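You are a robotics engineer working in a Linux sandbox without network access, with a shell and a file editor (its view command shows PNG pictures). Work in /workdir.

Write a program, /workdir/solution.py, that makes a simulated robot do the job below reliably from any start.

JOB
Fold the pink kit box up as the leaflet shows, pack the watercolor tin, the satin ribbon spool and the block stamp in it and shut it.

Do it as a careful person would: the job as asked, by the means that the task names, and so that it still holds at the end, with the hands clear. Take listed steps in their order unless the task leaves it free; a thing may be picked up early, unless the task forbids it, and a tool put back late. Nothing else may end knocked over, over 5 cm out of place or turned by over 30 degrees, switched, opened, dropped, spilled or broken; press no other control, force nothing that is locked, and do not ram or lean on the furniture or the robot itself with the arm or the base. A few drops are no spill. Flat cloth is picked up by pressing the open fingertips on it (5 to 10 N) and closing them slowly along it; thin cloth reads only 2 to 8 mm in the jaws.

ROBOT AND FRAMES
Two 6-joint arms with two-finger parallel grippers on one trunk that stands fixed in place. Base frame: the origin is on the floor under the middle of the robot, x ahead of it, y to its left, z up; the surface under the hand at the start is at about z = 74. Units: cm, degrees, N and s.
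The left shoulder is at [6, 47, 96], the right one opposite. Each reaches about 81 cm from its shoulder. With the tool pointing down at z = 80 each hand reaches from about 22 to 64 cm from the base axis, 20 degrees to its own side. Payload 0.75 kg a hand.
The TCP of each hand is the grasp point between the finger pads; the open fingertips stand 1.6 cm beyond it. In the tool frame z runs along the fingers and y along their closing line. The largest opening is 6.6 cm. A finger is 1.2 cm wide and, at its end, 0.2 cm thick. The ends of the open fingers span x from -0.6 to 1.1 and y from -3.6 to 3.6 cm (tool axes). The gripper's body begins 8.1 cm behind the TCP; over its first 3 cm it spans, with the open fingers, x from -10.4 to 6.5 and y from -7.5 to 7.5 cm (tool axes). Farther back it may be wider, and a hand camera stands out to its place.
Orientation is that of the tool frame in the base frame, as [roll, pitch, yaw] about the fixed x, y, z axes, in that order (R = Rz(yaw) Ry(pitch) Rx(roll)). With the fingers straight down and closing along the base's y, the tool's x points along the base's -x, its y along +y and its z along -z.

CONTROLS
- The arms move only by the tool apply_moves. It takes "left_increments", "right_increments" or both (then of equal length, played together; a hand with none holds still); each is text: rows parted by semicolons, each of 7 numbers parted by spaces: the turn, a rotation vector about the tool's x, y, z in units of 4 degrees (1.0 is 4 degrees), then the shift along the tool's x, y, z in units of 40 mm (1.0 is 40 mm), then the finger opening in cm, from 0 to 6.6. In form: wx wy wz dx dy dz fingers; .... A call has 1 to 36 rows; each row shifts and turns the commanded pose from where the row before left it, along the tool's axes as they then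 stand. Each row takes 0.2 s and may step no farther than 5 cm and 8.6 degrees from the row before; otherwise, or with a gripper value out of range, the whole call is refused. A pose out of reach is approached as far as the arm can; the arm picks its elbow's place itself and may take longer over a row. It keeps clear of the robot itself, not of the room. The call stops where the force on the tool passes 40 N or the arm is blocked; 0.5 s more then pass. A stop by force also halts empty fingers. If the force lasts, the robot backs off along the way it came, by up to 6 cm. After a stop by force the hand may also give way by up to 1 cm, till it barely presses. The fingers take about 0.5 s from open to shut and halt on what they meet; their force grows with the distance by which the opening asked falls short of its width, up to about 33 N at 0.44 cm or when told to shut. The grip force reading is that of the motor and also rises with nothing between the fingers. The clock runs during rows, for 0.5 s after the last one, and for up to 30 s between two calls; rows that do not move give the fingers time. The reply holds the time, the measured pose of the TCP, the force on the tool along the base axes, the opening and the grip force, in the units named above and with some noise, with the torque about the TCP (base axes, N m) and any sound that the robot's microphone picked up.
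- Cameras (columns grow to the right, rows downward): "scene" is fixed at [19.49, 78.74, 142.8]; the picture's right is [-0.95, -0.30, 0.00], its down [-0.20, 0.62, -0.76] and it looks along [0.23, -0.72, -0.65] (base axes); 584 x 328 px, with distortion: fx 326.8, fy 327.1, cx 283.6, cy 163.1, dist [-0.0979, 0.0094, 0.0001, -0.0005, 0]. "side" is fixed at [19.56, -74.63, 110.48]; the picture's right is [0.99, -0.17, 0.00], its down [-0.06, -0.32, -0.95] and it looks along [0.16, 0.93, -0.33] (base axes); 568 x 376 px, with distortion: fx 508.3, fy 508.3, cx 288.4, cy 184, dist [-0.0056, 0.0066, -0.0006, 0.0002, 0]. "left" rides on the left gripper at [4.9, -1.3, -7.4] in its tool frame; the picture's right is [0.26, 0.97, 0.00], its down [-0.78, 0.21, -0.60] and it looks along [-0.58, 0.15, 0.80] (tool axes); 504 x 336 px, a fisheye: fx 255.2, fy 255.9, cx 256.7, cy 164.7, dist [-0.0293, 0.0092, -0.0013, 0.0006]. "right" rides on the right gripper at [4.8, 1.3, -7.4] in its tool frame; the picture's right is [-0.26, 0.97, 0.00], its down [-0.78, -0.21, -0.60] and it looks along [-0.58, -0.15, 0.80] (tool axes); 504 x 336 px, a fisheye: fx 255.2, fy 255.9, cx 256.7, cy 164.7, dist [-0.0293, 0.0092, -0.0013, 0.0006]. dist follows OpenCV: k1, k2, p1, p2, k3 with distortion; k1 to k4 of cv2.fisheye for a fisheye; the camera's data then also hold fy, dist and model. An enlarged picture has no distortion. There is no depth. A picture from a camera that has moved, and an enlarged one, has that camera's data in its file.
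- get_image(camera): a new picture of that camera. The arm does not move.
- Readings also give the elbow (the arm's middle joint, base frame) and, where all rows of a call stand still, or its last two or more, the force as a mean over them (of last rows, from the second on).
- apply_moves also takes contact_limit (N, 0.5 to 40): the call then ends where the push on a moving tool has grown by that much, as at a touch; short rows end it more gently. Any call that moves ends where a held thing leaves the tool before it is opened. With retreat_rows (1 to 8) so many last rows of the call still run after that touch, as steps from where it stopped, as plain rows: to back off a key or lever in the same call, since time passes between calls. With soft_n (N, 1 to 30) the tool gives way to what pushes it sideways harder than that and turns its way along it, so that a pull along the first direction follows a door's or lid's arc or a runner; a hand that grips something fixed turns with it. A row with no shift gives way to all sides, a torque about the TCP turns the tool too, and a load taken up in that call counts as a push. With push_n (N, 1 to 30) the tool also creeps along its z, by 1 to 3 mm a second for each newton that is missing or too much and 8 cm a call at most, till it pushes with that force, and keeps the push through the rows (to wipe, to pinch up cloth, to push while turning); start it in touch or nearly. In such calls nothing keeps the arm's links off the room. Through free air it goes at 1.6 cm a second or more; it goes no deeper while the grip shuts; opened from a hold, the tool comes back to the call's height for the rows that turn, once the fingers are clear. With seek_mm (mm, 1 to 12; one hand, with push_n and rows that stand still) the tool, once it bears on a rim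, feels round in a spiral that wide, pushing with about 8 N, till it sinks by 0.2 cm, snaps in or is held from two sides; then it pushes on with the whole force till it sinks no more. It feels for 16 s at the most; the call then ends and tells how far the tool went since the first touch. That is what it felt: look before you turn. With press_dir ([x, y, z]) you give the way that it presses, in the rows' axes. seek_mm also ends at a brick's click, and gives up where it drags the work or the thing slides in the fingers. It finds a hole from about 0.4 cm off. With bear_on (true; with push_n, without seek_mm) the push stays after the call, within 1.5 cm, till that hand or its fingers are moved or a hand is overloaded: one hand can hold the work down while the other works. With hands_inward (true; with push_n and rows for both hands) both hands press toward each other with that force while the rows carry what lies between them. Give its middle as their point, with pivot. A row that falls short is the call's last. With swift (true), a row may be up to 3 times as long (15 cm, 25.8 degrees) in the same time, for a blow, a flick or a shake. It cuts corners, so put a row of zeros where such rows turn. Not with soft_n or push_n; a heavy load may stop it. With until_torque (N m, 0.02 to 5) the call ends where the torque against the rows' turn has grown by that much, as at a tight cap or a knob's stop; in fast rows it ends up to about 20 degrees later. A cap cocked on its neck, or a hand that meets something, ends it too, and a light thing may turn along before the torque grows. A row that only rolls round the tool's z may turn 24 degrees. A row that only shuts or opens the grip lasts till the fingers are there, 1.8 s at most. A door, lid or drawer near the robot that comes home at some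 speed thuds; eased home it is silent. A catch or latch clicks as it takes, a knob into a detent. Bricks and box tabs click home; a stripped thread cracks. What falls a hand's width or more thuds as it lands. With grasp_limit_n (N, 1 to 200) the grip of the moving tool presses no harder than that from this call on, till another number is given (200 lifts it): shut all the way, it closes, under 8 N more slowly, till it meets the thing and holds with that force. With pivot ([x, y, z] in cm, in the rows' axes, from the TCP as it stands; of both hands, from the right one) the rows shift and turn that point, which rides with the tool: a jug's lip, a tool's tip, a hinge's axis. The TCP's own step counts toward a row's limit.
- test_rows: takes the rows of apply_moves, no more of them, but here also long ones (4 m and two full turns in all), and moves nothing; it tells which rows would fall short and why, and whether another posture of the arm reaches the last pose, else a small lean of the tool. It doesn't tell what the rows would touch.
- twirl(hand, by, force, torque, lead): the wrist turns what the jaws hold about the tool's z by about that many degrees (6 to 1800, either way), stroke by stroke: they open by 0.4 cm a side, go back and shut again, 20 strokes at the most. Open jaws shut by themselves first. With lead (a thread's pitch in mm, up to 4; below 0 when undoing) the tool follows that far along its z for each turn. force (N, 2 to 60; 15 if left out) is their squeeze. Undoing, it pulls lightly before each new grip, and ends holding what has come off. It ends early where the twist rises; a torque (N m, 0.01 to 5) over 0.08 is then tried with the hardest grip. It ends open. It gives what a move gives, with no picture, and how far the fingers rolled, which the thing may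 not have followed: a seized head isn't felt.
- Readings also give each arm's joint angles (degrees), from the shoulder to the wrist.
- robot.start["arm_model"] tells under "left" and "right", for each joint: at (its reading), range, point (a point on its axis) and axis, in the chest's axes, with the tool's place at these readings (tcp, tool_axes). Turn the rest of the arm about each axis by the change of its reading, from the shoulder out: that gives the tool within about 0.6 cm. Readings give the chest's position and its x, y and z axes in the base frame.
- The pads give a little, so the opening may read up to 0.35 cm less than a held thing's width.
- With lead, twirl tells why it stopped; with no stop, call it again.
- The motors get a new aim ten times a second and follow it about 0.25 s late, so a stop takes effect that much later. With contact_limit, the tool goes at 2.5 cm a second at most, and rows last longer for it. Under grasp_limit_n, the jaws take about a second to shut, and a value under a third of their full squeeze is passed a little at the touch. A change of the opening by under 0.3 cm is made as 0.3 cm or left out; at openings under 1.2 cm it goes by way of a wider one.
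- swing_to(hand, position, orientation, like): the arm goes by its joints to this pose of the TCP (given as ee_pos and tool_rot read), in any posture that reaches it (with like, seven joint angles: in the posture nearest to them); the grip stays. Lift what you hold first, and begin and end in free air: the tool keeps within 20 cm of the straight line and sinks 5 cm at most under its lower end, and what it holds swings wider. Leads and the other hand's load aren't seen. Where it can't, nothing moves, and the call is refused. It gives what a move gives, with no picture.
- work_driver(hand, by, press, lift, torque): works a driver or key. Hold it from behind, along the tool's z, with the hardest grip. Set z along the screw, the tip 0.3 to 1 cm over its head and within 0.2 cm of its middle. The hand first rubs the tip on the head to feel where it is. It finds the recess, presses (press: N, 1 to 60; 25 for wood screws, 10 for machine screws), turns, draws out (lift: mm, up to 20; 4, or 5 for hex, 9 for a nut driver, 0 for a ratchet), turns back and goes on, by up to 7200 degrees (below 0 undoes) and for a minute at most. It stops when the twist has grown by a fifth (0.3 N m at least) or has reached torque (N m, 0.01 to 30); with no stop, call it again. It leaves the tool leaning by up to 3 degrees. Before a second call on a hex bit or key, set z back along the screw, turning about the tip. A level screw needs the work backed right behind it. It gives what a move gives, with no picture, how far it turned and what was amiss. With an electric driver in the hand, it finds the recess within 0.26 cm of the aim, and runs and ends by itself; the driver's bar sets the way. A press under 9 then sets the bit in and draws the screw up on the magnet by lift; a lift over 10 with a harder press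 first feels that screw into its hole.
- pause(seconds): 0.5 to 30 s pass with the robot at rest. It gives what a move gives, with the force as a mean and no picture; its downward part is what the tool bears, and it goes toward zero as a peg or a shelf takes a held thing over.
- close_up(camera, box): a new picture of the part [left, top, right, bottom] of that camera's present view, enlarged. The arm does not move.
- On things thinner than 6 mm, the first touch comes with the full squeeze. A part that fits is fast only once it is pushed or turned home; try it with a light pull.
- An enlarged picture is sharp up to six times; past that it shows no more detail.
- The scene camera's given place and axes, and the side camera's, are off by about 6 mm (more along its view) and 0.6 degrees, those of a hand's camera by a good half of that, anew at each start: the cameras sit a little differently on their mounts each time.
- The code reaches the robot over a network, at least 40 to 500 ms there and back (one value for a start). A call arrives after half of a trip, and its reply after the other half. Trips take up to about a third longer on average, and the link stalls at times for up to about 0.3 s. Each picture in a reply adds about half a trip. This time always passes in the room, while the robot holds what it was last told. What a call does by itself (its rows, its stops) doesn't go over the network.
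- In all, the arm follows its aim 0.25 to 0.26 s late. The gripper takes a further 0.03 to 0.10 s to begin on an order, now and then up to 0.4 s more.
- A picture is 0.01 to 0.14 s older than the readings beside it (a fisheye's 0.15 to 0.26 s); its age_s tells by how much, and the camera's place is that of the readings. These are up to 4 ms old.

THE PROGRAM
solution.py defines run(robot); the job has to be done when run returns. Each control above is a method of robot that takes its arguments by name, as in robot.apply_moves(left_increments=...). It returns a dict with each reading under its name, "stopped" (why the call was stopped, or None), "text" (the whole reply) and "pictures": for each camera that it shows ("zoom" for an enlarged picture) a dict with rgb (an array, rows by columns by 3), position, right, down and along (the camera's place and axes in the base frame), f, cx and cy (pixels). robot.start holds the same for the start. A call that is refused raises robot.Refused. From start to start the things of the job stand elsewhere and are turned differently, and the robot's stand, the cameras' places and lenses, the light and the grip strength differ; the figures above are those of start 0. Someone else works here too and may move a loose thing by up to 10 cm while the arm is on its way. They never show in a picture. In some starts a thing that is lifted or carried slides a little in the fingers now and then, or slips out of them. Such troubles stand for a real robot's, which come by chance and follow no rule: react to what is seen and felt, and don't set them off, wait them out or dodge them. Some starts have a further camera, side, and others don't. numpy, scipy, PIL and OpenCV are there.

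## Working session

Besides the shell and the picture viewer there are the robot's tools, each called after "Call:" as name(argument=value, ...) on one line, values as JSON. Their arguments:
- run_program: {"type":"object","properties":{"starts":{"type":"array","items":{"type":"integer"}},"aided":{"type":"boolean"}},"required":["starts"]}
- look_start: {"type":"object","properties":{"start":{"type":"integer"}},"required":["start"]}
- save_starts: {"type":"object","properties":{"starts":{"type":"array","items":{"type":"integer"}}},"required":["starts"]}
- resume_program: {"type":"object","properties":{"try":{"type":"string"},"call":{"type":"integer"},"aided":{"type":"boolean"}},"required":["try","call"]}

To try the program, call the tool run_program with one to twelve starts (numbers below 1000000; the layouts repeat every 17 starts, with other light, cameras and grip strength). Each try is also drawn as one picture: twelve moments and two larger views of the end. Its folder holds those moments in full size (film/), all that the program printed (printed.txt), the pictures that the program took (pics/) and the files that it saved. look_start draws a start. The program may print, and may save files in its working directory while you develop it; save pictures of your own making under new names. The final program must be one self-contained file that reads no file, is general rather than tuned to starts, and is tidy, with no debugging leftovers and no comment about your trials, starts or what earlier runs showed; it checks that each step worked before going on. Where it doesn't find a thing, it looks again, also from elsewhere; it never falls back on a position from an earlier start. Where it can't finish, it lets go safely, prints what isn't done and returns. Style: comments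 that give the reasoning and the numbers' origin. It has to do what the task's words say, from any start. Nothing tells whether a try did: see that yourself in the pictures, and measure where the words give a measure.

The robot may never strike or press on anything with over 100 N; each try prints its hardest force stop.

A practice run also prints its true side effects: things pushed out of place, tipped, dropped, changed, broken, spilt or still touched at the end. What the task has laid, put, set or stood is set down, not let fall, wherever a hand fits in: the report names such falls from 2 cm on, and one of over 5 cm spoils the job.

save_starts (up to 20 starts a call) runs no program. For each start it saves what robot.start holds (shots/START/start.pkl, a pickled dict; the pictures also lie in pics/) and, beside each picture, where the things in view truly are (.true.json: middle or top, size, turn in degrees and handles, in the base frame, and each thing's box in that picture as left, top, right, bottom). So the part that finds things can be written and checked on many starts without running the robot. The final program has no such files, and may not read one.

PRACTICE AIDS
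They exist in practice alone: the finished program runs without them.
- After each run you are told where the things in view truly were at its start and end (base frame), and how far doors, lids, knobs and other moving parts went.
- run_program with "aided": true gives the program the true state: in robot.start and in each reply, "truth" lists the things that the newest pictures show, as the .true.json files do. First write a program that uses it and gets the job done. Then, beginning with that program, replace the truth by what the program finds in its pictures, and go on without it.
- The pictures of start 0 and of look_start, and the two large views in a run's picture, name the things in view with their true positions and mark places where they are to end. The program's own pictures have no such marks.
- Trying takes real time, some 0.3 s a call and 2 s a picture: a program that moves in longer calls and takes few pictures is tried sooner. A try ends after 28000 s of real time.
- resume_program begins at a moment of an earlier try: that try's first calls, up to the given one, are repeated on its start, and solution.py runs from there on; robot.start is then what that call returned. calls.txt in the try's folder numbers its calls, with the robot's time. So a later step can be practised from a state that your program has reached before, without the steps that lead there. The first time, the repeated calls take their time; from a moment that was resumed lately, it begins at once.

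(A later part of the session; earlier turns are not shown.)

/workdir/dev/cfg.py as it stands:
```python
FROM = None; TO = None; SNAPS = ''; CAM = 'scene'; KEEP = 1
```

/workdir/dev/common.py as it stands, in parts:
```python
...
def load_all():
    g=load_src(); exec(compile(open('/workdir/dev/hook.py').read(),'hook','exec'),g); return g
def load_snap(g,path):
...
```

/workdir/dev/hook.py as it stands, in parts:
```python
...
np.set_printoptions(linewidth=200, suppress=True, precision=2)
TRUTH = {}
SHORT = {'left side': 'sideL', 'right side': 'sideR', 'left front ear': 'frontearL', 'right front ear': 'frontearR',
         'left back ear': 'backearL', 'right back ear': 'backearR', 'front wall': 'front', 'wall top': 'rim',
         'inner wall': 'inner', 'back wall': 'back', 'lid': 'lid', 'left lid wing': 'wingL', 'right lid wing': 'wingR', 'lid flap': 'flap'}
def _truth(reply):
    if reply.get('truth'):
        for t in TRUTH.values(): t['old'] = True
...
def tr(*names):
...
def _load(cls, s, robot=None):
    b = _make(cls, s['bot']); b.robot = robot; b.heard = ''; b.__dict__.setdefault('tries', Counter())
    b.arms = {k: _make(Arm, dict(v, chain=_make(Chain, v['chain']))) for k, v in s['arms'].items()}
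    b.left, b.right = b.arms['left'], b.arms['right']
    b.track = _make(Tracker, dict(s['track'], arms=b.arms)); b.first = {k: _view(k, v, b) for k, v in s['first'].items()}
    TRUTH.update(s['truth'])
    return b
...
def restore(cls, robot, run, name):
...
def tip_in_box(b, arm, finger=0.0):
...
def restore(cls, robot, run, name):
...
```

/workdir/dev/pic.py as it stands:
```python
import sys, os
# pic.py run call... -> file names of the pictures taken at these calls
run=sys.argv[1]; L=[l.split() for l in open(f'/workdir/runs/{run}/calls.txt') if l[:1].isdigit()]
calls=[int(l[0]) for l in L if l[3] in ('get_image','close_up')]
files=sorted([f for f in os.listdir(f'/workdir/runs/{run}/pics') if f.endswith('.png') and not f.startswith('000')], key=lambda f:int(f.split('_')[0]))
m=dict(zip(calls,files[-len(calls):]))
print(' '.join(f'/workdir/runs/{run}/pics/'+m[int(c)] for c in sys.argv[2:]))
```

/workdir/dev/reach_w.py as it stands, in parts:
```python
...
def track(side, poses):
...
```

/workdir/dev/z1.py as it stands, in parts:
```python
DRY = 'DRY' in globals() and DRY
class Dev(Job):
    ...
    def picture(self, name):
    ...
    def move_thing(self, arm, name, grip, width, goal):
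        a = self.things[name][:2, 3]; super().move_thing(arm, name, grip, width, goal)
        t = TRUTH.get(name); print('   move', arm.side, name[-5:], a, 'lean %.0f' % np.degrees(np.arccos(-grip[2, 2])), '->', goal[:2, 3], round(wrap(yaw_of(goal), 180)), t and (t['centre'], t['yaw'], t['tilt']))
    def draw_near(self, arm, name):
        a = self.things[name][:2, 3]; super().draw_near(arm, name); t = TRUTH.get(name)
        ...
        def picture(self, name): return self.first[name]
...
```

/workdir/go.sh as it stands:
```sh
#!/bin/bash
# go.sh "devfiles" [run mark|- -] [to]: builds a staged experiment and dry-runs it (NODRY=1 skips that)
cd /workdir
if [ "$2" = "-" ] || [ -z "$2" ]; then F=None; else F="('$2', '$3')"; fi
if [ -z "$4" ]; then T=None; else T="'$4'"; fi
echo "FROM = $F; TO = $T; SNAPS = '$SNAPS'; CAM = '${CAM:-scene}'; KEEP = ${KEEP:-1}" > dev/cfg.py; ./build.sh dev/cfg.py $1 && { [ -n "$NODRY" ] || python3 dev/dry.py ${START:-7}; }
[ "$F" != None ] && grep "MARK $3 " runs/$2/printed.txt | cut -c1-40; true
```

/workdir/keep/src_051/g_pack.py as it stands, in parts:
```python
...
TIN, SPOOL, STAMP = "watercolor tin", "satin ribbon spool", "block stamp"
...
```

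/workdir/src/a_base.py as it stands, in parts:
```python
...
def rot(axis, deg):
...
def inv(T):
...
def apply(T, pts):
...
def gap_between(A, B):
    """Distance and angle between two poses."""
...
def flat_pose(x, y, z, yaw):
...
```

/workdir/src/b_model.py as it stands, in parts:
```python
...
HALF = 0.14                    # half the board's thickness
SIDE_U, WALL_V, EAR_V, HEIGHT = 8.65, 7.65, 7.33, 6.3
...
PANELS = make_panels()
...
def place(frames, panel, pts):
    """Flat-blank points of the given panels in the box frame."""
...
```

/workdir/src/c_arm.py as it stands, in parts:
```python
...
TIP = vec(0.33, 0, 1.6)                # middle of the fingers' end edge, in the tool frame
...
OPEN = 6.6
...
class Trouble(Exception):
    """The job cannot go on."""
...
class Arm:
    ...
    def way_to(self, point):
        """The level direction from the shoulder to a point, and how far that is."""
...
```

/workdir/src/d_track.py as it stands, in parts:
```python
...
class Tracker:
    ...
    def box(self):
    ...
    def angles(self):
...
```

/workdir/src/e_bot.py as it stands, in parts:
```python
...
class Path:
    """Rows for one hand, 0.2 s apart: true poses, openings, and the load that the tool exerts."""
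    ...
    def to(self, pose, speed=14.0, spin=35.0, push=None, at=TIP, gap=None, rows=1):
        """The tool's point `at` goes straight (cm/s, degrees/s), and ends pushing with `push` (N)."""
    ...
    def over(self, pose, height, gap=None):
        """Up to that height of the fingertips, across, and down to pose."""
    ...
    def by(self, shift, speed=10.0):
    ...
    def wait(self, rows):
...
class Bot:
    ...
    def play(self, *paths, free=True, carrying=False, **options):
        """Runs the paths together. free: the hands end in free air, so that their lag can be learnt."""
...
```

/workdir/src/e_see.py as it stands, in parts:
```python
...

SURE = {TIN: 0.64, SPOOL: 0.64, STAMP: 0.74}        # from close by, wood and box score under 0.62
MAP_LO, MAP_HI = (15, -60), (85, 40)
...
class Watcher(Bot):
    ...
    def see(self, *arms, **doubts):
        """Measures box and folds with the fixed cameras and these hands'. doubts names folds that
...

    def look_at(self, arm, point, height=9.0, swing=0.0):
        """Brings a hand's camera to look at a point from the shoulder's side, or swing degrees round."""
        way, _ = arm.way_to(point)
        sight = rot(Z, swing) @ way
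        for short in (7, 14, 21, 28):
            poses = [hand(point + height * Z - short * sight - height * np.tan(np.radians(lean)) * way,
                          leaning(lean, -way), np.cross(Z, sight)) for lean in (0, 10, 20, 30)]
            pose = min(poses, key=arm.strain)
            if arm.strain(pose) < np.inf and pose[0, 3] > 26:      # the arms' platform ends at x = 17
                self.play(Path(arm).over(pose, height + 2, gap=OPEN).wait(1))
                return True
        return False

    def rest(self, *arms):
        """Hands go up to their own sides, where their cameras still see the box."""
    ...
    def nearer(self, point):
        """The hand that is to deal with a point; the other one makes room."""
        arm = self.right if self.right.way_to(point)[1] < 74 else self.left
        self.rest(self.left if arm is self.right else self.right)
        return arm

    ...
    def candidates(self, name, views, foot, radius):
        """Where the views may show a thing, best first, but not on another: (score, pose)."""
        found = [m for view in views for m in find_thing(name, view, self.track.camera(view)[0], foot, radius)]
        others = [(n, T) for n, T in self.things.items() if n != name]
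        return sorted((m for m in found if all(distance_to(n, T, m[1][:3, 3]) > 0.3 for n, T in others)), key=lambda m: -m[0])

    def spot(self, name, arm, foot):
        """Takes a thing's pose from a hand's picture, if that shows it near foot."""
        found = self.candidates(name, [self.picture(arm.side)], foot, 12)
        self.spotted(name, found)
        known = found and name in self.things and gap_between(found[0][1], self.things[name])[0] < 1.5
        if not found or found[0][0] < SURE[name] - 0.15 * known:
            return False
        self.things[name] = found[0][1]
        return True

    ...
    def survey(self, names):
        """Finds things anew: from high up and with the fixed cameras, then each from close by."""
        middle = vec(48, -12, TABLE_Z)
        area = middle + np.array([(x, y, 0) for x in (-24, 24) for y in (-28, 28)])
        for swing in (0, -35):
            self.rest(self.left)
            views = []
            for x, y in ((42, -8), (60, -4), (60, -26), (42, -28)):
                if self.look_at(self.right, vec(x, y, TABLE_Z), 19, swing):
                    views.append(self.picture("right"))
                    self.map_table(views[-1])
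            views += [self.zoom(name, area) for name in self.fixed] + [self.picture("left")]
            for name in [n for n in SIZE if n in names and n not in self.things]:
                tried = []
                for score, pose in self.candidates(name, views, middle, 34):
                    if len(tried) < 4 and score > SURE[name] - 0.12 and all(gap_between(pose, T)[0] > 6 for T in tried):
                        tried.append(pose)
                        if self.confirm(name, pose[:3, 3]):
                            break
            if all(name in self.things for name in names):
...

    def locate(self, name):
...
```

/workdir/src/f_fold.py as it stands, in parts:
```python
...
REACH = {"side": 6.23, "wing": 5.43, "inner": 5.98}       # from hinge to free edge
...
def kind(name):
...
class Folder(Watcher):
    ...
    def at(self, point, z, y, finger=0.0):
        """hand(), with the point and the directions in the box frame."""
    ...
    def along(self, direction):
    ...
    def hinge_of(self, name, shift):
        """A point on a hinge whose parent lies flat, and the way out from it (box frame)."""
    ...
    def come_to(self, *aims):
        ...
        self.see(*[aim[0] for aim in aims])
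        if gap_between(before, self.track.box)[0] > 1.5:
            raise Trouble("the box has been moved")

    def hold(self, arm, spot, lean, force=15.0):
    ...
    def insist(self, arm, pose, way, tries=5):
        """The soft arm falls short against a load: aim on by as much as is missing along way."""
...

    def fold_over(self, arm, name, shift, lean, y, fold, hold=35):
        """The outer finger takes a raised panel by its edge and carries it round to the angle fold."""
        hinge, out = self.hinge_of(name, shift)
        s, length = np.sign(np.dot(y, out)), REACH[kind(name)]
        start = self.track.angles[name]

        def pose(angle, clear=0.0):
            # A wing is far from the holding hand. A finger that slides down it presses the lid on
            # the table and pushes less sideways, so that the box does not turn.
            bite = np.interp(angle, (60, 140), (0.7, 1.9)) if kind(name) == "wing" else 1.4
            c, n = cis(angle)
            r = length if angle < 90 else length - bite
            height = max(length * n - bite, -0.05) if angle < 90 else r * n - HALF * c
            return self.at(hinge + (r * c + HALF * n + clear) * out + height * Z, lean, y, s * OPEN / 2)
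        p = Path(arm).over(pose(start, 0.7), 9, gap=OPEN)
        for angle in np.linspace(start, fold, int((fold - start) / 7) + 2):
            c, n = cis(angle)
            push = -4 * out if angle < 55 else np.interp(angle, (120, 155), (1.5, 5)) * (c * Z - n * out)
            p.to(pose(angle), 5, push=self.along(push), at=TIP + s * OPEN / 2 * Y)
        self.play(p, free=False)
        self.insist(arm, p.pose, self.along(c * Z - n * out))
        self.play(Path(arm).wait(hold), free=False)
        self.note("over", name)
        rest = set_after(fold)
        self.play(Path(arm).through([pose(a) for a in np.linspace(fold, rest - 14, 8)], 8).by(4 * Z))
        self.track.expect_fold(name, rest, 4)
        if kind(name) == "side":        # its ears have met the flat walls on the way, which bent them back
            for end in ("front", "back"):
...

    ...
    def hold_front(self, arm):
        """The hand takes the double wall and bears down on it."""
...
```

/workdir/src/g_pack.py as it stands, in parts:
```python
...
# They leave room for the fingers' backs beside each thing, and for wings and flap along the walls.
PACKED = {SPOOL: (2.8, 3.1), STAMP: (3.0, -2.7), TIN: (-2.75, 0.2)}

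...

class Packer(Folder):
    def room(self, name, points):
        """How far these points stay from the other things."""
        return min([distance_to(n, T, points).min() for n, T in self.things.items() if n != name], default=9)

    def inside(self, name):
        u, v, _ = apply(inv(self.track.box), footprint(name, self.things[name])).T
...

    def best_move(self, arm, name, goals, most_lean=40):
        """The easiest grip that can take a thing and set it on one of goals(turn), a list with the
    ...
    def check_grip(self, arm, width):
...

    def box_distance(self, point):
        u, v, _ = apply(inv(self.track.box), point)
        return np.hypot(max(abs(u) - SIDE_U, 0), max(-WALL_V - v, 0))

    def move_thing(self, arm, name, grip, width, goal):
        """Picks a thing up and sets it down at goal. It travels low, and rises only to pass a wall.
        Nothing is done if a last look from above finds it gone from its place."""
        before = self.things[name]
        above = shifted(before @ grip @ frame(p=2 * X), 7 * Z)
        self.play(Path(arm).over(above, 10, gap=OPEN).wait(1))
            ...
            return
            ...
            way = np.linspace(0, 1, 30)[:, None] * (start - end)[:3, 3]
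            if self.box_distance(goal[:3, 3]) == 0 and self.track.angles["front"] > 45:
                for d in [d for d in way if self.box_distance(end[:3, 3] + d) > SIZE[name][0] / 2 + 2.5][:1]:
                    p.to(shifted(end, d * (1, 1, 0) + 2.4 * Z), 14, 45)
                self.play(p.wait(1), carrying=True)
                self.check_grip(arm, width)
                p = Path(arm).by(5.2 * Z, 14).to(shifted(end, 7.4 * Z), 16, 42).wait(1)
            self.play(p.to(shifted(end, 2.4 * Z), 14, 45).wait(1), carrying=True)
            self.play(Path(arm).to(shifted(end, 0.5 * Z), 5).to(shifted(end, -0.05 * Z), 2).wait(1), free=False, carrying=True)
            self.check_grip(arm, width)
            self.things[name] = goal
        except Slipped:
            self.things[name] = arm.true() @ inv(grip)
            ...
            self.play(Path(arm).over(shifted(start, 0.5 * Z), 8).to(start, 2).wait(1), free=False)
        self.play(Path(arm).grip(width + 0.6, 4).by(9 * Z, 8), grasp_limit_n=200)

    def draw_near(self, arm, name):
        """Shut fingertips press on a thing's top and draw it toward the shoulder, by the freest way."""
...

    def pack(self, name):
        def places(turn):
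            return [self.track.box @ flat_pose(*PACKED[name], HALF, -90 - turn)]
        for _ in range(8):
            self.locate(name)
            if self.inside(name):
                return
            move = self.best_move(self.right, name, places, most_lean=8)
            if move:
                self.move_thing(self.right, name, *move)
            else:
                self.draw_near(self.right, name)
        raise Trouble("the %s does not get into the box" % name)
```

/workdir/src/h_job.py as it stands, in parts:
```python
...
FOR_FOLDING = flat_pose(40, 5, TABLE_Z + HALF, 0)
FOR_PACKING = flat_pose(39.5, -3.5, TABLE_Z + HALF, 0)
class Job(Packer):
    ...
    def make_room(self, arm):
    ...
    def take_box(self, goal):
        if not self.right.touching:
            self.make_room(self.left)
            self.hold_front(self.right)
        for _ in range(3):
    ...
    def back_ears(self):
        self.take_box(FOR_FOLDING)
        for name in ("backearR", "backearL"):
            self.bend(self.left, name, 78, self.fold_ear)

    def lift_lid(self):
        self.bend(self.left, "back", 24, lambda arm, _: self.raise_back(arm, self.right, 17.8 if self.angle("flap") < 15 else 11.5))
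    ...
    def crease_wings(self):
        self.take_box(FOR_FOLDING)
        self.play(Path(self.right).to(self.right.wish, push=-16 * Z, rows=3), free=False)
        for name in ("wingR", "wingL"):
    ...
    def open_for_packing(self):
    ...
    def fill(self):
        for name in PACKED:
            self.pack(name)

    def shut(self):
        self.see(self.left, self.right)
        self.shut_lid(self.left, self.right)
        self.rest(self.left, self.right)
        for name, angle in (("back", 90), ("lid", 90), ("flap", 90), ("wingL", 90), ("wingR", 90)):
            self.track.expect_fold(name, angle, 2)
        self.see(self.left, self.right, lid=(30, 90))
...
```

```bash
cd /workdir
python3 - <<'E'
s=open('src/f_fold.py').read()
a=s.index("    def fold_over"); b=s.index("        self.insist(arm, p.pose, self.along(c * Z - n * out))")
s=s[:a]+'''    def fold_over(self, arm, name, shift, lean, y, fold, hold=35):
        """The outer finger takes a raised panel by its edge and carries it round to the angle fold.

        A wing is so far from the holding hand that a level push would turn the box. There the pad
        is tilted over the edge and bears down on it, so that the lid's friction on the table holds.
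        """
        hinge, out = self.hinge_of(name, shift)
        s, length, wing = np.sign(np.dot(y, out)), REACH[kind(name)], kind(name) == "wing"
        start = self.track.angles[name]

        def along_panel(angle):
            return rot(PANELS[name].axis, angle) @ out

        def pose(angle, clear=0.0):
            tilt = np.interp(angle, (60, 100, 140), (20, 30, 0)) * wing
            bite = np.interp(angle, (60, 140), (0.9, 1.6)) if wing else 1.4
            tip = length * along_panel(angle) + HALF * along_panel(angle - 90) - bite * along_panel(max(angle, 90 + tilt))
            tip[2] = max(tip[2], -0.05)
            return self.at(hinge + tip + clear * out, rot(PANELS[name].axis, tilt) @ lean, y, s * OPEN / 2)
        p = Path(arm).over(pose(start, 0.9), 9, gap=OPEN)
        for angle in np.linspace(start, fold, int((fold - start) / 7) + 2):
            push = -4 * out if angle < 55 and not wing else np.interp(angle, (120, 155), (1.5, 5)) * along_panel(angle + 90)
            push -= np.interp(angle, (65, 85, 115, 135), (0, 6, 6, 0)) * wing * along_panel(angle)
            p.to(pose(angle), 5, push=self.along(push), at=TIP + s * OPEN / 2 * Y)
        self.play(p, free=False)
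'''+s[b:].replace("self.along(c * Z - n * out))","self.along(along_panel(fold + 90)))",1)
s=s.replace('''        if kind(name) == "side":        # its ears''','''        if not wing:        # its ears''')
open('src/f_fold.py','w').write(s)

s=open('src/h_job.py').read()
s=s.replace("push=-16 * Z, rows=3), free=False)","push=-20 * Z, rows=3), free=False)")
s=s.replace('''    def shut(self):
        self.see(self.left, self.right)
''','''    def shut(self):
        self.see(self.left, self.right)
        cm, deg = gap_between(self.track.box, FOR_PACKING)
        if cm > 2.5 or deg > 8:
            self.open_for_packing()
''')
s=s.replace('''        self.take_box(FOR_FOLDING)
        self.lift_lid()
        self.play(Path(self.left).by(10 * Z))
        self.take_box(FOR_PACKING)
''','''        if self.angle("back") < 24:
            self.take_box(FOR_FOLDING)
            self.lift_lid()
            self.play(Path(self.left).by(10 * Z))
        self.take_box(FOR_PACKING)
''')
s=s.replace('''        if not self.right.touching:
            self.make_room(self.left)
            self.hold_front(self.right)''','''        if not self.right.touching:
            self.rest(self.left)
            self.hold_front(self.right)''')
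open('src/h_job.py','w').write(s)

s=open('src/e_see.py').read()
s=s.replace("SURE = {TIN: 0.64, SPOOL: 0.64, STAMP: 0.74}        # from close by, wood and box score under 0.62",
 "SURE = 0.66         # a thing's print scores over 0.7 from close by; wood, box and leaflet under 0.6")
s=s.replace("SURE[name] - 0.15 * known","SURE - 0.1 * known").replace("SURE[name] - 0.12","SURE - 0.1")
s=s.replace("        for short in (7, 14, 21, 28):","        for short in (1 if self.walled_in(point) else 7, 14, 21, 28):")
s=s.replace('''    def look_at(self''','''    def box_distance(self, point):
        """How far a point is beside or before the tray."""
        u, v, _ = apply(inv(self.track.box), point)
        return np.hypot(max(abs(u) - SIDE_U, 0), max(-WALL_V - v, 0))

    def walled_in(self, point):
        return self.track.angles["front"] > 45 and self.box_distance(point) == 0

    def look_at(self''')
s=s.replace('''        """The hand that is to deal with a point; the other one makes room."""
        arm = self.right if self.right.way_to(point)[1] < 74 else self.left''','''        """The hand that is to deal with a point; the other one makes room. A raised lid bars the left one."""
        arm = self.right if self.right.way_to(point)[1] < 74 or self.track.angles["back"] > 15 else self.left''')
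s=s.replace("        for swing in (0, -35):","        for swing in (0, -35, 35):")
s=s.replace('''        return sorted((m for m in found if all(''','''        found = [m for m in found if min(arm.way_to(m[1][:3, 3])[1] for arm in self.arms.values()) < 78]
        return sorted((m for m in found if all(''')
open('src/e_see.py','w').write(s)

s=open('src/g_pack.py').read()
a=s.index("    def box_distance"); b=s.index("    def move_thing"); s=s[:a]+s[b:]
s=s.replace("SPOOL: (2.8, 3.1)","SPOOL: (2.8, 3.5)")
s=s.replace('''        Nothing is done if a last look from above finds it gone from its place."""''','''        Nothing is done if a last look from above finds it gone from its place. Tells whether the
        fingers still held it when it touched down."""''')
s=s.replace('''[0] > 1.5:
            return
        start, end = self.things[name] @ grip, goal @ grip''','''[0] > 1.5:
            return False
        start, end, placed = self.things[name] @ grip, goal @ grip, False''')
s=s.replace('''            if self.box_distance(goal[:3, 3]) == 0 and self.track.angles["front"] > 45:''','''            if self.walled_in(goal[:3, 3]):''')
s=s.replace('''                self.play(p.wait(1), carrying=True)
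                self.check_grip(arm, width)
''','''                self.play(p.wait(1), carrying=True)
                self.check_grip(arm, width)
                in_box = inv(self.track.box) @ goal
                self.see()
                goal = self.track.box @ in_box
                end = goal @ grip
''')
s=s.replace("            self.things[name] = goal\n","            self.things[name], placed = goal, True\n")
s=s.replace('''.by(9 * Z, 8), grasp_limit_n=200)
''','''.by(9 * Z, 8), grasp_limit_n=200)
        return placed
''')
a=s.index("    def pack(self")
s=s[:a]+'''    def pack(self, name):
        def places(turn):
            return [self.track.box @ flat_pose(*PACKED[name], HALF, -90 - turn)]
        for _ in range(8):
            self.locate(name)
            if self.inside(name):
                return
            move = self.best_move(self.right, name, places, most_lean=8)
            if not move:
                self.draw_near(self.right, name)
            elif self.move_thing(self.right, name, *move):
                # Walls and shade may hide it now, so the touch counts unless it is seen elsewhere.
                foot = self.things[name][:3, 3]
                self.look_at(self.right, foot)
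                self.spot(name, self.right, foot)
                if self.inside(name):
                    self.packed.add(name)
                    return
        raise Trouble("the %s does not get into the box" % name)
'''
s=s.replace('''class Packer(Folder):
''','''class Packer(Folder):
    def __init__(self, robot):
        super().__init__(robot)
        self.packed = set()

''')
open('src/g_pack.py','w').write(s)
s=open('src/h_job.py').read()
s=s.replace('''        for name in PACKED:
            self.pack(name)''','''        for name in PACKED:
            if name not in self.packed:
                self.pack(name)''')
open('src/h_job.py','w').write(s)

s=open('dev/hook.py').read()
s=s.replace("TRUTH = {}\n","""TRUTH = {}
if 'DRY' not in globals() and 'load_all' not in globals() and _os.getcwd().startswith('/workdir/runs'):
    _print = print
    def print(*a, **k):
        with open('log.txt', 'a') as f: _print(*a, file=f)
""",1)
s=s.replace("b.__dict__.setdefault('tries', Counter())","b.__dict__.setdefault('tries', Counter()); b.__dict__.setdefault('packed', set())")
open('dev/hook.py','w').write(s)
s=open('dev/z1.py').read()
s=s.replace("a = self.things[name][:2, 3]; super().move_thing(arm, name, grip, width, goal)","a = self.things[name][:2, 3]; r = super().move_thing(arm, name, grip, width, goal)")
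s=s.replace("t and (t['centre'], t['yaw'], t['tilt']))\n","t and (t['centre'], t['yaw'], t['tilt']), r); return r\n")
open('dev/z1.py','w').write(s)
E
sed -i 's#runs/$2/printed.txt#runs/$2/printed.txt runs/$2/log.txt -hs#' go.sh
SKIP=none ./go.sh dev/z1.py 065_start4 bend_lid_parts | grep -v "^  !! .*box" | tail -20;  SKIP=none ./go.sh dev/z1.py 065_start4 bend_lid_parts | grep "fold_over.*box"
```

```text
dry ok: 61 moves, 207 s
MARK bend_lid_parts call 268 t=566.9 box
```

Call:
resume_program(try="065_start4", call=268, aided=true)

```text
start 4: the program ran to its end; ended at 917 s after 163 calls; force stops 0; side effects: none; picture: runs/066_start4/film.png
truly, at the start (base frame, cm): pink kit box middle [40.0, 17.1, 74.1], turned -1.0 degrees; watercolor tin middle [35.5, -28.4, 74.8], turned -122.0 degrees; pink kit box inside top [40.0, 17.3, 74.3], turned -1.0 degrees; satin ribbon spool middle [40.8, -12.3, 74.8], turned 35.0 degrees; block stamp middle [59.0, -21.4, 74.8], turned 18.0 degrees; pink kit box left front ear middle [28.0, 7.0, 74.1], turned to -0.0 degrees (shut 90.0, open 0.0); pink kit box left side middle [28.2, 17.3, 74.1], turned to -0.0 degrees (shut 90.0, open 0.0); pink kit box front wall middle [39.8, 6.3, 74.1], turned to -0.0 degrees (shut 90.0, open 0.0); pink kit box inner wall middle [39.7, -0.7, 74.1], turned to -0.0 degrees (shut 90.0, open 0.0); pink kit box wall top middle [39.7, 2.8, 74.1], turned to -0.0 degrees (shut 90.0, open 0.0); pink kit box left back ear middle [28.4, 27.6, 74.1], turned to 0.0 degrees (shut 90.0, open 0.0); pink kit box back wall middle [40.2, 27.9, 74.1], turned to -0.0 degrees (shut 90.0, open 0.0); pink kit box right front ear middle [51.6, 6.6, 74.1], turned to -0.0 degrees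 (shut 90.0, open 0.0); pink kit box right side middle [51.8, 16.9, 74.1], turned to -0.0 degrees (shut 90.0, open 0.0); pink kit box left lid wing middle [29.8, 38.8, 74.1], turned to 0.0 degrees (shut 90.0, open 0.0); pink kit box right back ear middle [52.0, 27.1, 74.1], turned to 0.0 degrees (shut 90.0, open 0.0)
truly, at the end (base frame, cm): pink kit box middle [38.9, -3.2, 74.1], turned 1.0 degrees; watercolor tin middle [36.4, -3.1, 75.1], turned -89.0 degrees; satin ribbon spool middle [41.6, 0.5, 75.1], turned 106.0 degrees; block stamp middle [42.4, -5.8, 75.1], turned 91.0 degrees; pink kit box wall top middle [39.1, -10.6, 80.5], turned to 82.0 degrees (shut 90.0, open 0.0); pink kit box front wall middle [39.1, -10.9, 77.3], turned to 89.6 degrees (shut 90.0, open 0.0); pink kit box inner wall middle [39.1, -10.2, 77.4], turned to 97.3 degrees (shut 90.0, open 0.0); pink kit box lid flap middle [39.1, -9.8, 77.2], turned to 86.0 degrees (shut 90.0, open 0.0); pink kit box lid middle [38.9, -2.5, 80.2], turned to 93.9 degrees (shut 90.0, open 0.0); pink kit box left lid wing middle [30.9, -3.0, 77.8], turned to 95.3 degrees (shut 90.0, open 0.0); pink kit box left side middle [30.3, -3.4, 77.3], turned to 90.9 degrees (shut 90.0, open 0.0); pink kit box right lid wing middle [46.9, -2.6, 77.8], turned to 94.8 degrees (shut 90.0, open 0.0); pink kit box right side middle [47.5, -3.0, 77.3], turned to 91.2 degrees (shut 90.0, open 0.0); pink kit box left back ear middle [33.1, 4.0, 77.3], turned to 89.5 degrees (shut 90.0, open 0.0); pink kit box back wall middle [38.8, 4.5, 77.3], turned to 88.1 degrees (shut 90.0, open 0.0); pink kit box right back ear middle [44.4, 4.2, 77.2], turned to 89.5 degrees (shut 90.0, open 0.0)
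truly, parts that move: pink kit box left front ear turns from 90 (shut) to 0 (open) degrees: -0 at the start, -72.4 to 150.8 on the way, 89.6 at the end; pink kit box left side turns from 90 (shut) to 0 (open) degrees: -0 at the start, -0 to 159.3 on the way, 90.9 at the end; pink kit box front wall turns from 90 (shut) to 0 (open) degrees: -0 at the start, -0.1 to 90.4 on the way, 89.6 at the end; pink kit box inner wall turns from 90 (shut) to 0 (open) degrees: -0 at the start, -0 to 110.6 on the way, 97.3 at the end; pink kit box wall top turns from 90 (shut) to 0 (open) degrees: -0 at the start, -0 to 97.3 on the way, 82 at the end; pink kit box left back ear turns from 90 (shut) to 0 (open) degrees: 0 at the start, -72.3 to 155.1 on the way, 89.5 at the end; pink kit box back wall turns from 90 (shut) to 0 (open) degrees: -0 at the start, -1.9 to 90.4 on the way, 88.1 at the end; pink kit box right front ear turns from 90 (shut) to 0 (open) degrees: -0 at the start, -75.9 to 151.8 on the way, 89.8 at the end
```

```bash
cd /workdir && cut -c1-200 runs/066_start4/log.txt; ls runs/066_start4/film
```

```text
   . over wingR box [38.1, 4.8, 74.1] 9.0 tilt 0 sideL=90.9 frontearL=89.8 backearL=89.2? sideR=91.2 frontearR=89.8 backearR=87.7? front=90.3 rim=81.6 inner=98.8 wingL=60.1? wingR=86.4 flap=56.1
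   see[277] 0.56 [38.1, 4.8] 9.0 err [ 0.41 -0.51 -1.43] lid=-1.3 wingR=60.0  
   . over wingR box [38.0, 4.7, 74.1] 10.0 tilt 0 lid=-0.0 wingR=161.0
   see[283] 0.79 [38.0, 4.7] 10.0 err [ 0.37 -0.44 -0.63] wingR=95.4  
   . over wingL box [39.0, 4.7, 74.1] 1.0 tilt 0 wingL=85.8
   see[291] 0.61 [39.0, 4.7] 1.0 err [ 0.38 -0.54 -0.43] lid=-1.3 wingL=60.1 !! flap 70 not 56
   . over wingL box [40.2, 4.4, 74.1] -7.0 tilt 0 lid=-0.0 wingL=86.0
   see[299] 0.64 [40.2, 4.4] -7.0 err [ 0.4  -0.5  -1.07] lid=-1.2 wingL=60.4 !! flap 70 not 56
Trouble: the fold wingL does not stay
   TROUBLE at call 299 box [40.2, 4.4, 74.1] -7.0 tilt 0 
   left tip [-11.38  21.81   6.97] gap 6.36 F [-1.1 -0.2 -7.1] q [ 29.  26. 105.  12.  74. -69.]
   right tip [-0.27 -7.29  0.5 ] gap 1.02 F [-0.1 -0.1 10. ] q [52. 56. 56.  5. 70. 53.]
   see[313] 0.89 [40.2, 4.3] -7.0 err [ 0.32 -0.46 -0.45] front=89.6 inner=97.9 back=5.0  
   . over wingL box [39.5, 5.4, 74.2] 0.0 tilt 0 back=-0.0 lid=-0.0 wingL=161.7
   see[334] 0.89 [39.5, 5.4] 0.0 err [ 0.44 -0.53 -0.61] rim=82.3 back=0.8? wingL=95.9  
MARK crease_wings call 334 t=727.3 box [39.5, 5.4, 74.2] 0.0 tilt 0 
   . hooked back box [39.5, 5.3, 75.7] 0.0 tilt 12 
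   . raised back box [39.6, 5.4, 74.2] 0.0 tilt 0 lid=7.4
   see[344] 0.94 [39.6, 5.4] 0.0 err [ 0.4  -0.53 -0.61] lid=0.2  
   see[349] 0.94 [39.0, -2.8] 1.0 err [ 0.34 -0.52 -0.7 ] back=38.0  
MARK open_for_packing call 354 t=766.9 box [39.0, -2.8, 74.1] 1.0 tilt 0 
   spot[357] spool 0.89 [-0.17 -0.6  -0.  ] [46.9, -23.8, 74.8]
   spot[359] spool 0.94 [-0.1 -0.6 -0. ] [46.9, -23.8, 74.8]
   move right spool [ 46.73 -24.4 ] lean 8 -> [42.11  0.19] 70 ([41.7, 0.8, 75.1], 105.0, 0) True
   spot[371] spool 0.93 [ 0.28 -0.55  0.  ] [41.7, 0.8, 75.1]
   spot[373] stamp 0.86 [-0.09 -0.73 -1.  ] [59.0, -21.4, 74.8]
   spot[375] stamp 0.87 [-0.02 -0.71 -1.  ] [59.0, -21.4, 74.8]
   move right stamp [ 58.91 -22.13] lean 8 -> [42.34 -6.02] -90 ([42.4, -5.4, 75.1], 91.0, 0) True
   spot[387] stamp 0.59 [ 0.02 -0.7  -1.  ] [42.4, -5.4, 75.1]
   move right r tin [ 35.42 -28.82] lean 0 -> [36.58 -3.15] -90 ([36.5, -2.7, 75.1], -89.0, 0) True
   spot[404] r tin 0.80 [ 0.22 -0.45 -1.  ] [36.5, -2.7, 75.1]
MARK fill call 404 t=852.9 box [39.0, -2.8, 74.1] 1.0 tilt 0 
   . lid lid box [39.0, -2.8, 74.1] 1.0 tilt 0 backearL=90.0 backearR=90.0 back=90.4 lid=54.4
   . ready lid box [38.8, -3.3, 74.1] 1.0 tilt 0 
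   . tuck lid box [38.9, -3.2, 74.1] 1.0 tilt 0 back=86.4 lid=61.2 flap=102.1
   . tuck lid box [38.9, -3.2, 74.1] 1.0 tilt 0 lid=75.8
   . tuck lid box [38.9, -3.2, 74.1] 1.0 tilt 0 flap=95.9
   . home lid box [38.9, -3.2, 74.1] 1.0 tilt 0 back=87.5 lid=84.6 flap=93.4
   . pressed lid [-0.18 -0.12 -0.41] box [38.9, -3.2, 74.1] 1.0 tilt 0 lid=93.9 flap=86.0
   see[431] 0.85 [38.9, -3.2] 1.0 err [ 0.34 -0.53 -0.39]  !! wingL 88 not 95
MARK shut call 431 t=915.6 box [38.9, -3.2, 74.1] 1.0 tilt 0 
00_0s.png
01_44s.png
02_79s.png
03_124s.png
04_175s.png
05_219s.png
06_310s.png
07_410s.png
08_584s.png
09_703s.png
10_786s.png
11_917s.png
```

View /workdir/runs/066_start4/film.png

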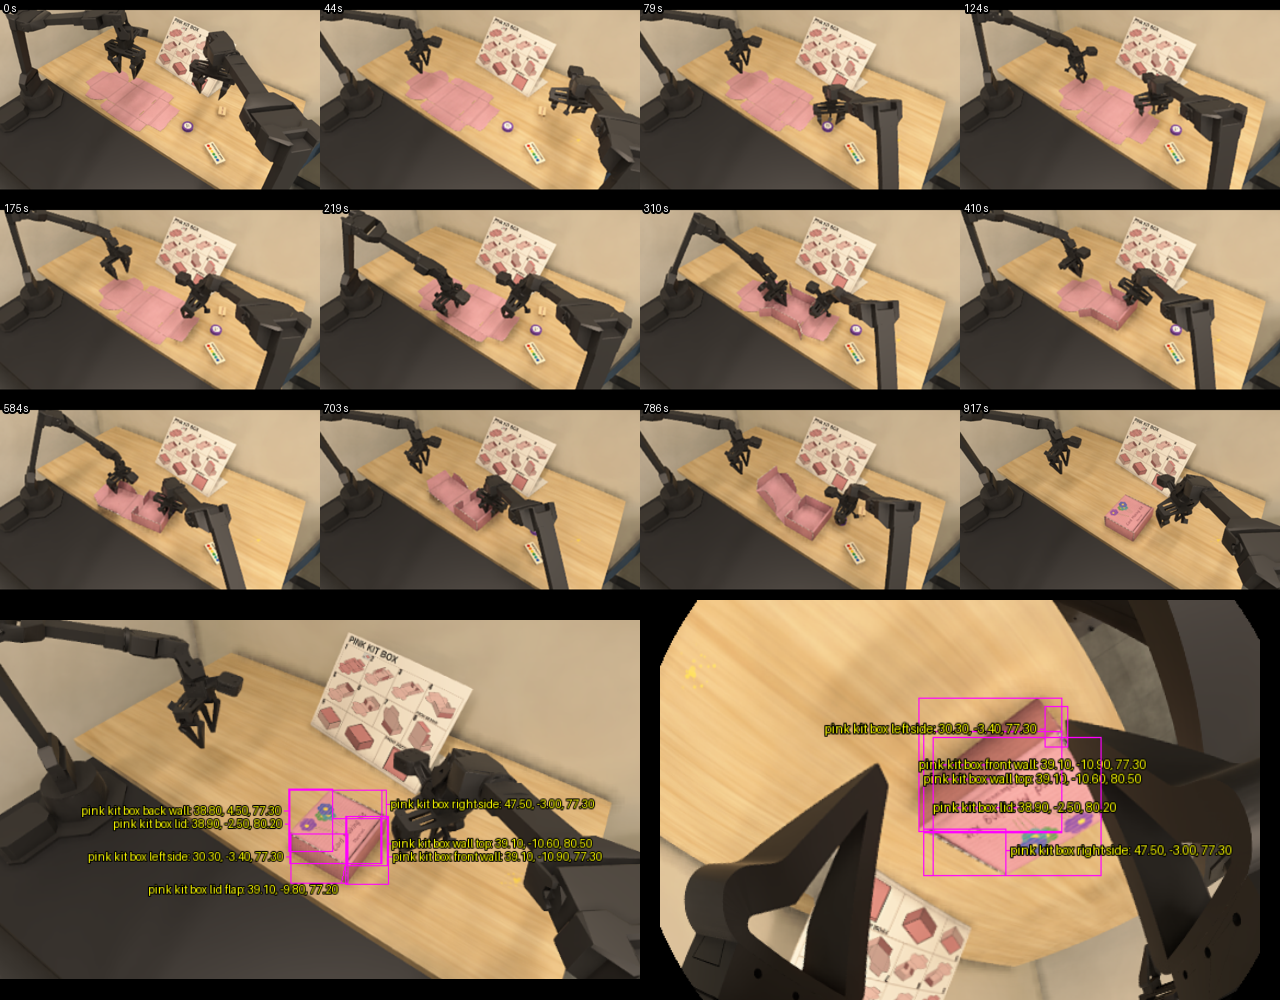

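```bash
cd /workdir && cat > dev/z2.py <<'E'
_play = Bot.play
def stepped(self, *paths, **kw):
    p = paths[0]
    if not (getattr(self, 'step_it', 0) and p.arm is self.left and len(p.rows) > 25 and p.rows[0][0] is not p.rows[-1][0] and not kw.get('free', True)): return _play(self, *paths, **kw)
    rows = p.rows; k = next(i for i, r in enumerate(rows) if np.abs(r[2]).max() > 0.1)
    for a, b in [(0, k)] + [(i, i + 2) for i in range(k, len(rows), 2)]:
        q = Path(p.arm); q.rows = rows[a:b]; q.pose, q.gap, q.load = q.rows[-1]
        _play(self, q, **kw); s = np.sign(tip_in_box(self, p.arm)[0]) if a == 0 else s
        print('   step', apply(inv(self.track.box) @ q.pose, TIP + s * q.gap / 2 * Y), tip_in_box(self, p.arm, s * p.arm.opening / 2), 'F', self.left.force, 'R', tip_in_box(self, self.right), self.right.opening, self.right.force, tr()[4:])
if not DRY: Bot.play = stepped
def run(robot):
    b = restore(Dev, robot, *FROM); b.step_it = 1
    b.crease_wings()
E
python3 - <<'E'
s=open('/workdir/src/f_fold.py').read()
s=s.replace("tilt = np.interp(angle, (60, 100, 140), (20, 30, 0)) * wing","tilt = np.interp(angle, (60, 85, 108, 145), (25, 45, 45, 0)) * wing")
s=s.replace("        start = self.track.angles[name]\n\n        def along_panel","        start, gap = self.track.angles[name], 5 if wing else OPEN\n\n        def along_panel")
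s=s.replace("@ lean, y, s * OPEN / 2)","@ lean, y, s * gap / 2)").replace("p = Path(arm).over(pose(start, 0.9), 9, gap=OPEN)","p = Path(arm).over(pose(start, 0.9), 9, gap=gap)").replace("push=self.along(push), at=TIP + s * OPEN / 2 * Y)","push=self.along(push), at=TIP + s * gap / 2 * Y)")
open('/workdir/src/f_fold.py','w').write(s)
E
SKIP=none ./go.sh "dev/z1.py dev/z2.py" 065_start4 bend_lid_parts | tail
```

```text
  !! bend:1839/fold_over:1343 step -27.4 left row 22/40 q [ 33.  27. 120. -87.  22.  22.]
  !! bend:1839/fold_over:1343 step -22.9 left row 1/35 q [ 34.  16. 122. -58.  26.  -7.]
  !! bend:1839/fold_over:1343 box 0.6 wingR left row 22/35 q [ 24.  45.  89.  16.  91. -74.]
  !! bend:1839/fold_over:1348 box 0.6 wingR left row 11/17 q [ 24.  44.  90.  16.  91. -74.]
dry ok: 7 moves, 42 s
MARK bend_lid_parts call 268 t=566.9 box
```

Call:
resume_program(try="065_start4", call=268, aided=true)

```text
start 4: the program ran to its end; ended at 685 s after 69 calls; force stops 0; side effects: kit box front is still touched; kit box inner is still touched; picture: runs/067_start4/film.png
truly, at the start (base frame, cm): pink kit box middle [40.0, 17.1, 74.1], turned -1.0 degrees; watercolor tin middle [35.5, -28.4, 74.8], turned -122.0 degrees; pink kit box inside top [40.0, 17.3, 74.3], turned -1.0 degrees; satin ribbon spool middle [40.8, -12.3, 74.8], turned 35.0 degrees; block stamp middle [59.0, -21.4, 74.8], turned 18.0 degrees; pink kit box left front ear middle [28.0, 7.0, 74.1], turned to -0.0 degrees (shut 90.0, open 0.0); pink kit box left side middle [28.2, 17.3, 74.1], turned to -0.0 degrees (shut 90.0, open 0.0); pink kit box front wall middle [39.8, 6.3, 74.1], turned to -0.0 degrees (shut 90.0, open 0.0); pink kit box inner wall middle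 [39.7, -0.7, 74.1], turned to -0.0 degrees (shut 90.0, open 0.0); pink kit box wall top middle [39.7, 2.8, 74.1], turned to -0.0 degrees (shut 90.0, open 0.0); pink kit box left back ear middle [28.4, 27.6, 74.1], turned to 0.0 degrees (shut 90.0, open 0.0); pink kit box back wall middle [40.2, 27.9, 74.1], turned to -0.0 degrees (shut 90.0, open 0.0); pink kit box right front ear middle [51.6, 6.6, 74.1], turned to -0.0 degrees (shut 90.0, open 0.0); pink kit box right side middle [51.8, 16.9, 74.1], turned to -0.0 degrees (shut 90.0, open 0.0); pink kit box left lid wing middle [29.8, 38.8, 74.1], turned to 0.0 degrees (shut 90.0, open 0.0); pink kit box right back ear middle [52.0, 27.1, 74.1], turned to 0.0 degrees (shut 90.0, open 0.0)
truly, at the end (base frame, cm): pink kit box middle [39.4, 4.5, 74.1], turned -1.0 degrees; watercolor tin middle [35.5, -28.4, 74.8], turned -122.0 degrees; pink kit box inside top [39.4, 4.6, 74.3], turned -1.0 degrees; satin ribbon spool middle [46.9, -23.8, 74.8], turned 35.0 degrees; pink kit box front wall middle [39.2, -3.2, 77.3], turned to 90.3 degrees (shut 90.0, open 0.0); pink kit box inner wall middle [39.2, -2.5, 77.4], turned to 98.5 degrees (shut 90.0, open 0.0); pink kit box wall top middle [39.2, -2.8, 80.5], turned to 81.8 degrees (shut 90.0, open 0.0); pink kit box right front ear middle [44.8, -3.0, 77.2], turned to 89.8 degrees (shut 90.0, open 0.0); pink kit box left lid wing middle [31.9, 26.1, 76.8], turned to 93.3 degrees (shut 90.0, open 0.0); pink kit box left front ear middle [33.6, -2.7, 77.3], turned to 89.8 degrees (shut 90.0, open 0.0); pink kit box right side middle [48.0, 4.2, 77.3], turned to 91.2 degrees (shut 90.0, open 0.0); pink kit box lid middle [39.9, 25.6, 74.4], turned to -0.5 degrees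 (shut 90.0, open 0.0); pink kit box left side middle [30.8, 4.7, 77.3], turned to 90.9 degrees (shut 90.0, open 0.0); pink kit box lid flap middle [40.1, 34.2, 76.8], turned to 56.0 degrees (shut 90.0, open 0.0); pink kit box left back ear middle [33.9, 12.0, 77.3], turned to 89.0 degrees (shut 90.0, open 0.0); pink kit box right back ear middle [45.2, 11.8, 77.2], turned to 87.5 degrees (shut 90.0, open 0.0)
truly, parts that move: pink kit box left front ear turns from 90 (shut) to 0 (open) degrees: -0 at the start, -0 to 89.8 on the way, 89.8 at the end; pink kit box left side turns from 90 (shut) to 0 (open) degrees: -0 at the start, -0 to 90.9 on the way, 90.9 at the end; pink kit box front wall turns from 90 (shut) to 0 (open) degrees: -0 at the start, -0 to 90.3 on the way, 90.3 at the end; pink kit box inner wall turns from 90 (shut) to 0 (open) degrees: -0 at the start, -0 to 98.9 on the way, 98.5 at the end; pink kit box wall top turns from 90 (shut) to 0 (open) degrees: -0 at the start, -0 to 81.8 on the way, 81.8 at the end; pink kit box left back ear turns from 90 (shut) to 0 (open) degrees: 0 at the start, 0 to 89.2 on the way, 89 at the end; pink kit box back wall turns from 90 (shut) to 0 (open) degrees: -0 at the start, -0 to 3.8 on the way, -0 at the end; pink kit box right front ear turns from 90 (shut) to 0 (open) degrees: -0 at the start, -0 to 89.9 on the way, 89.8 at the end
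```

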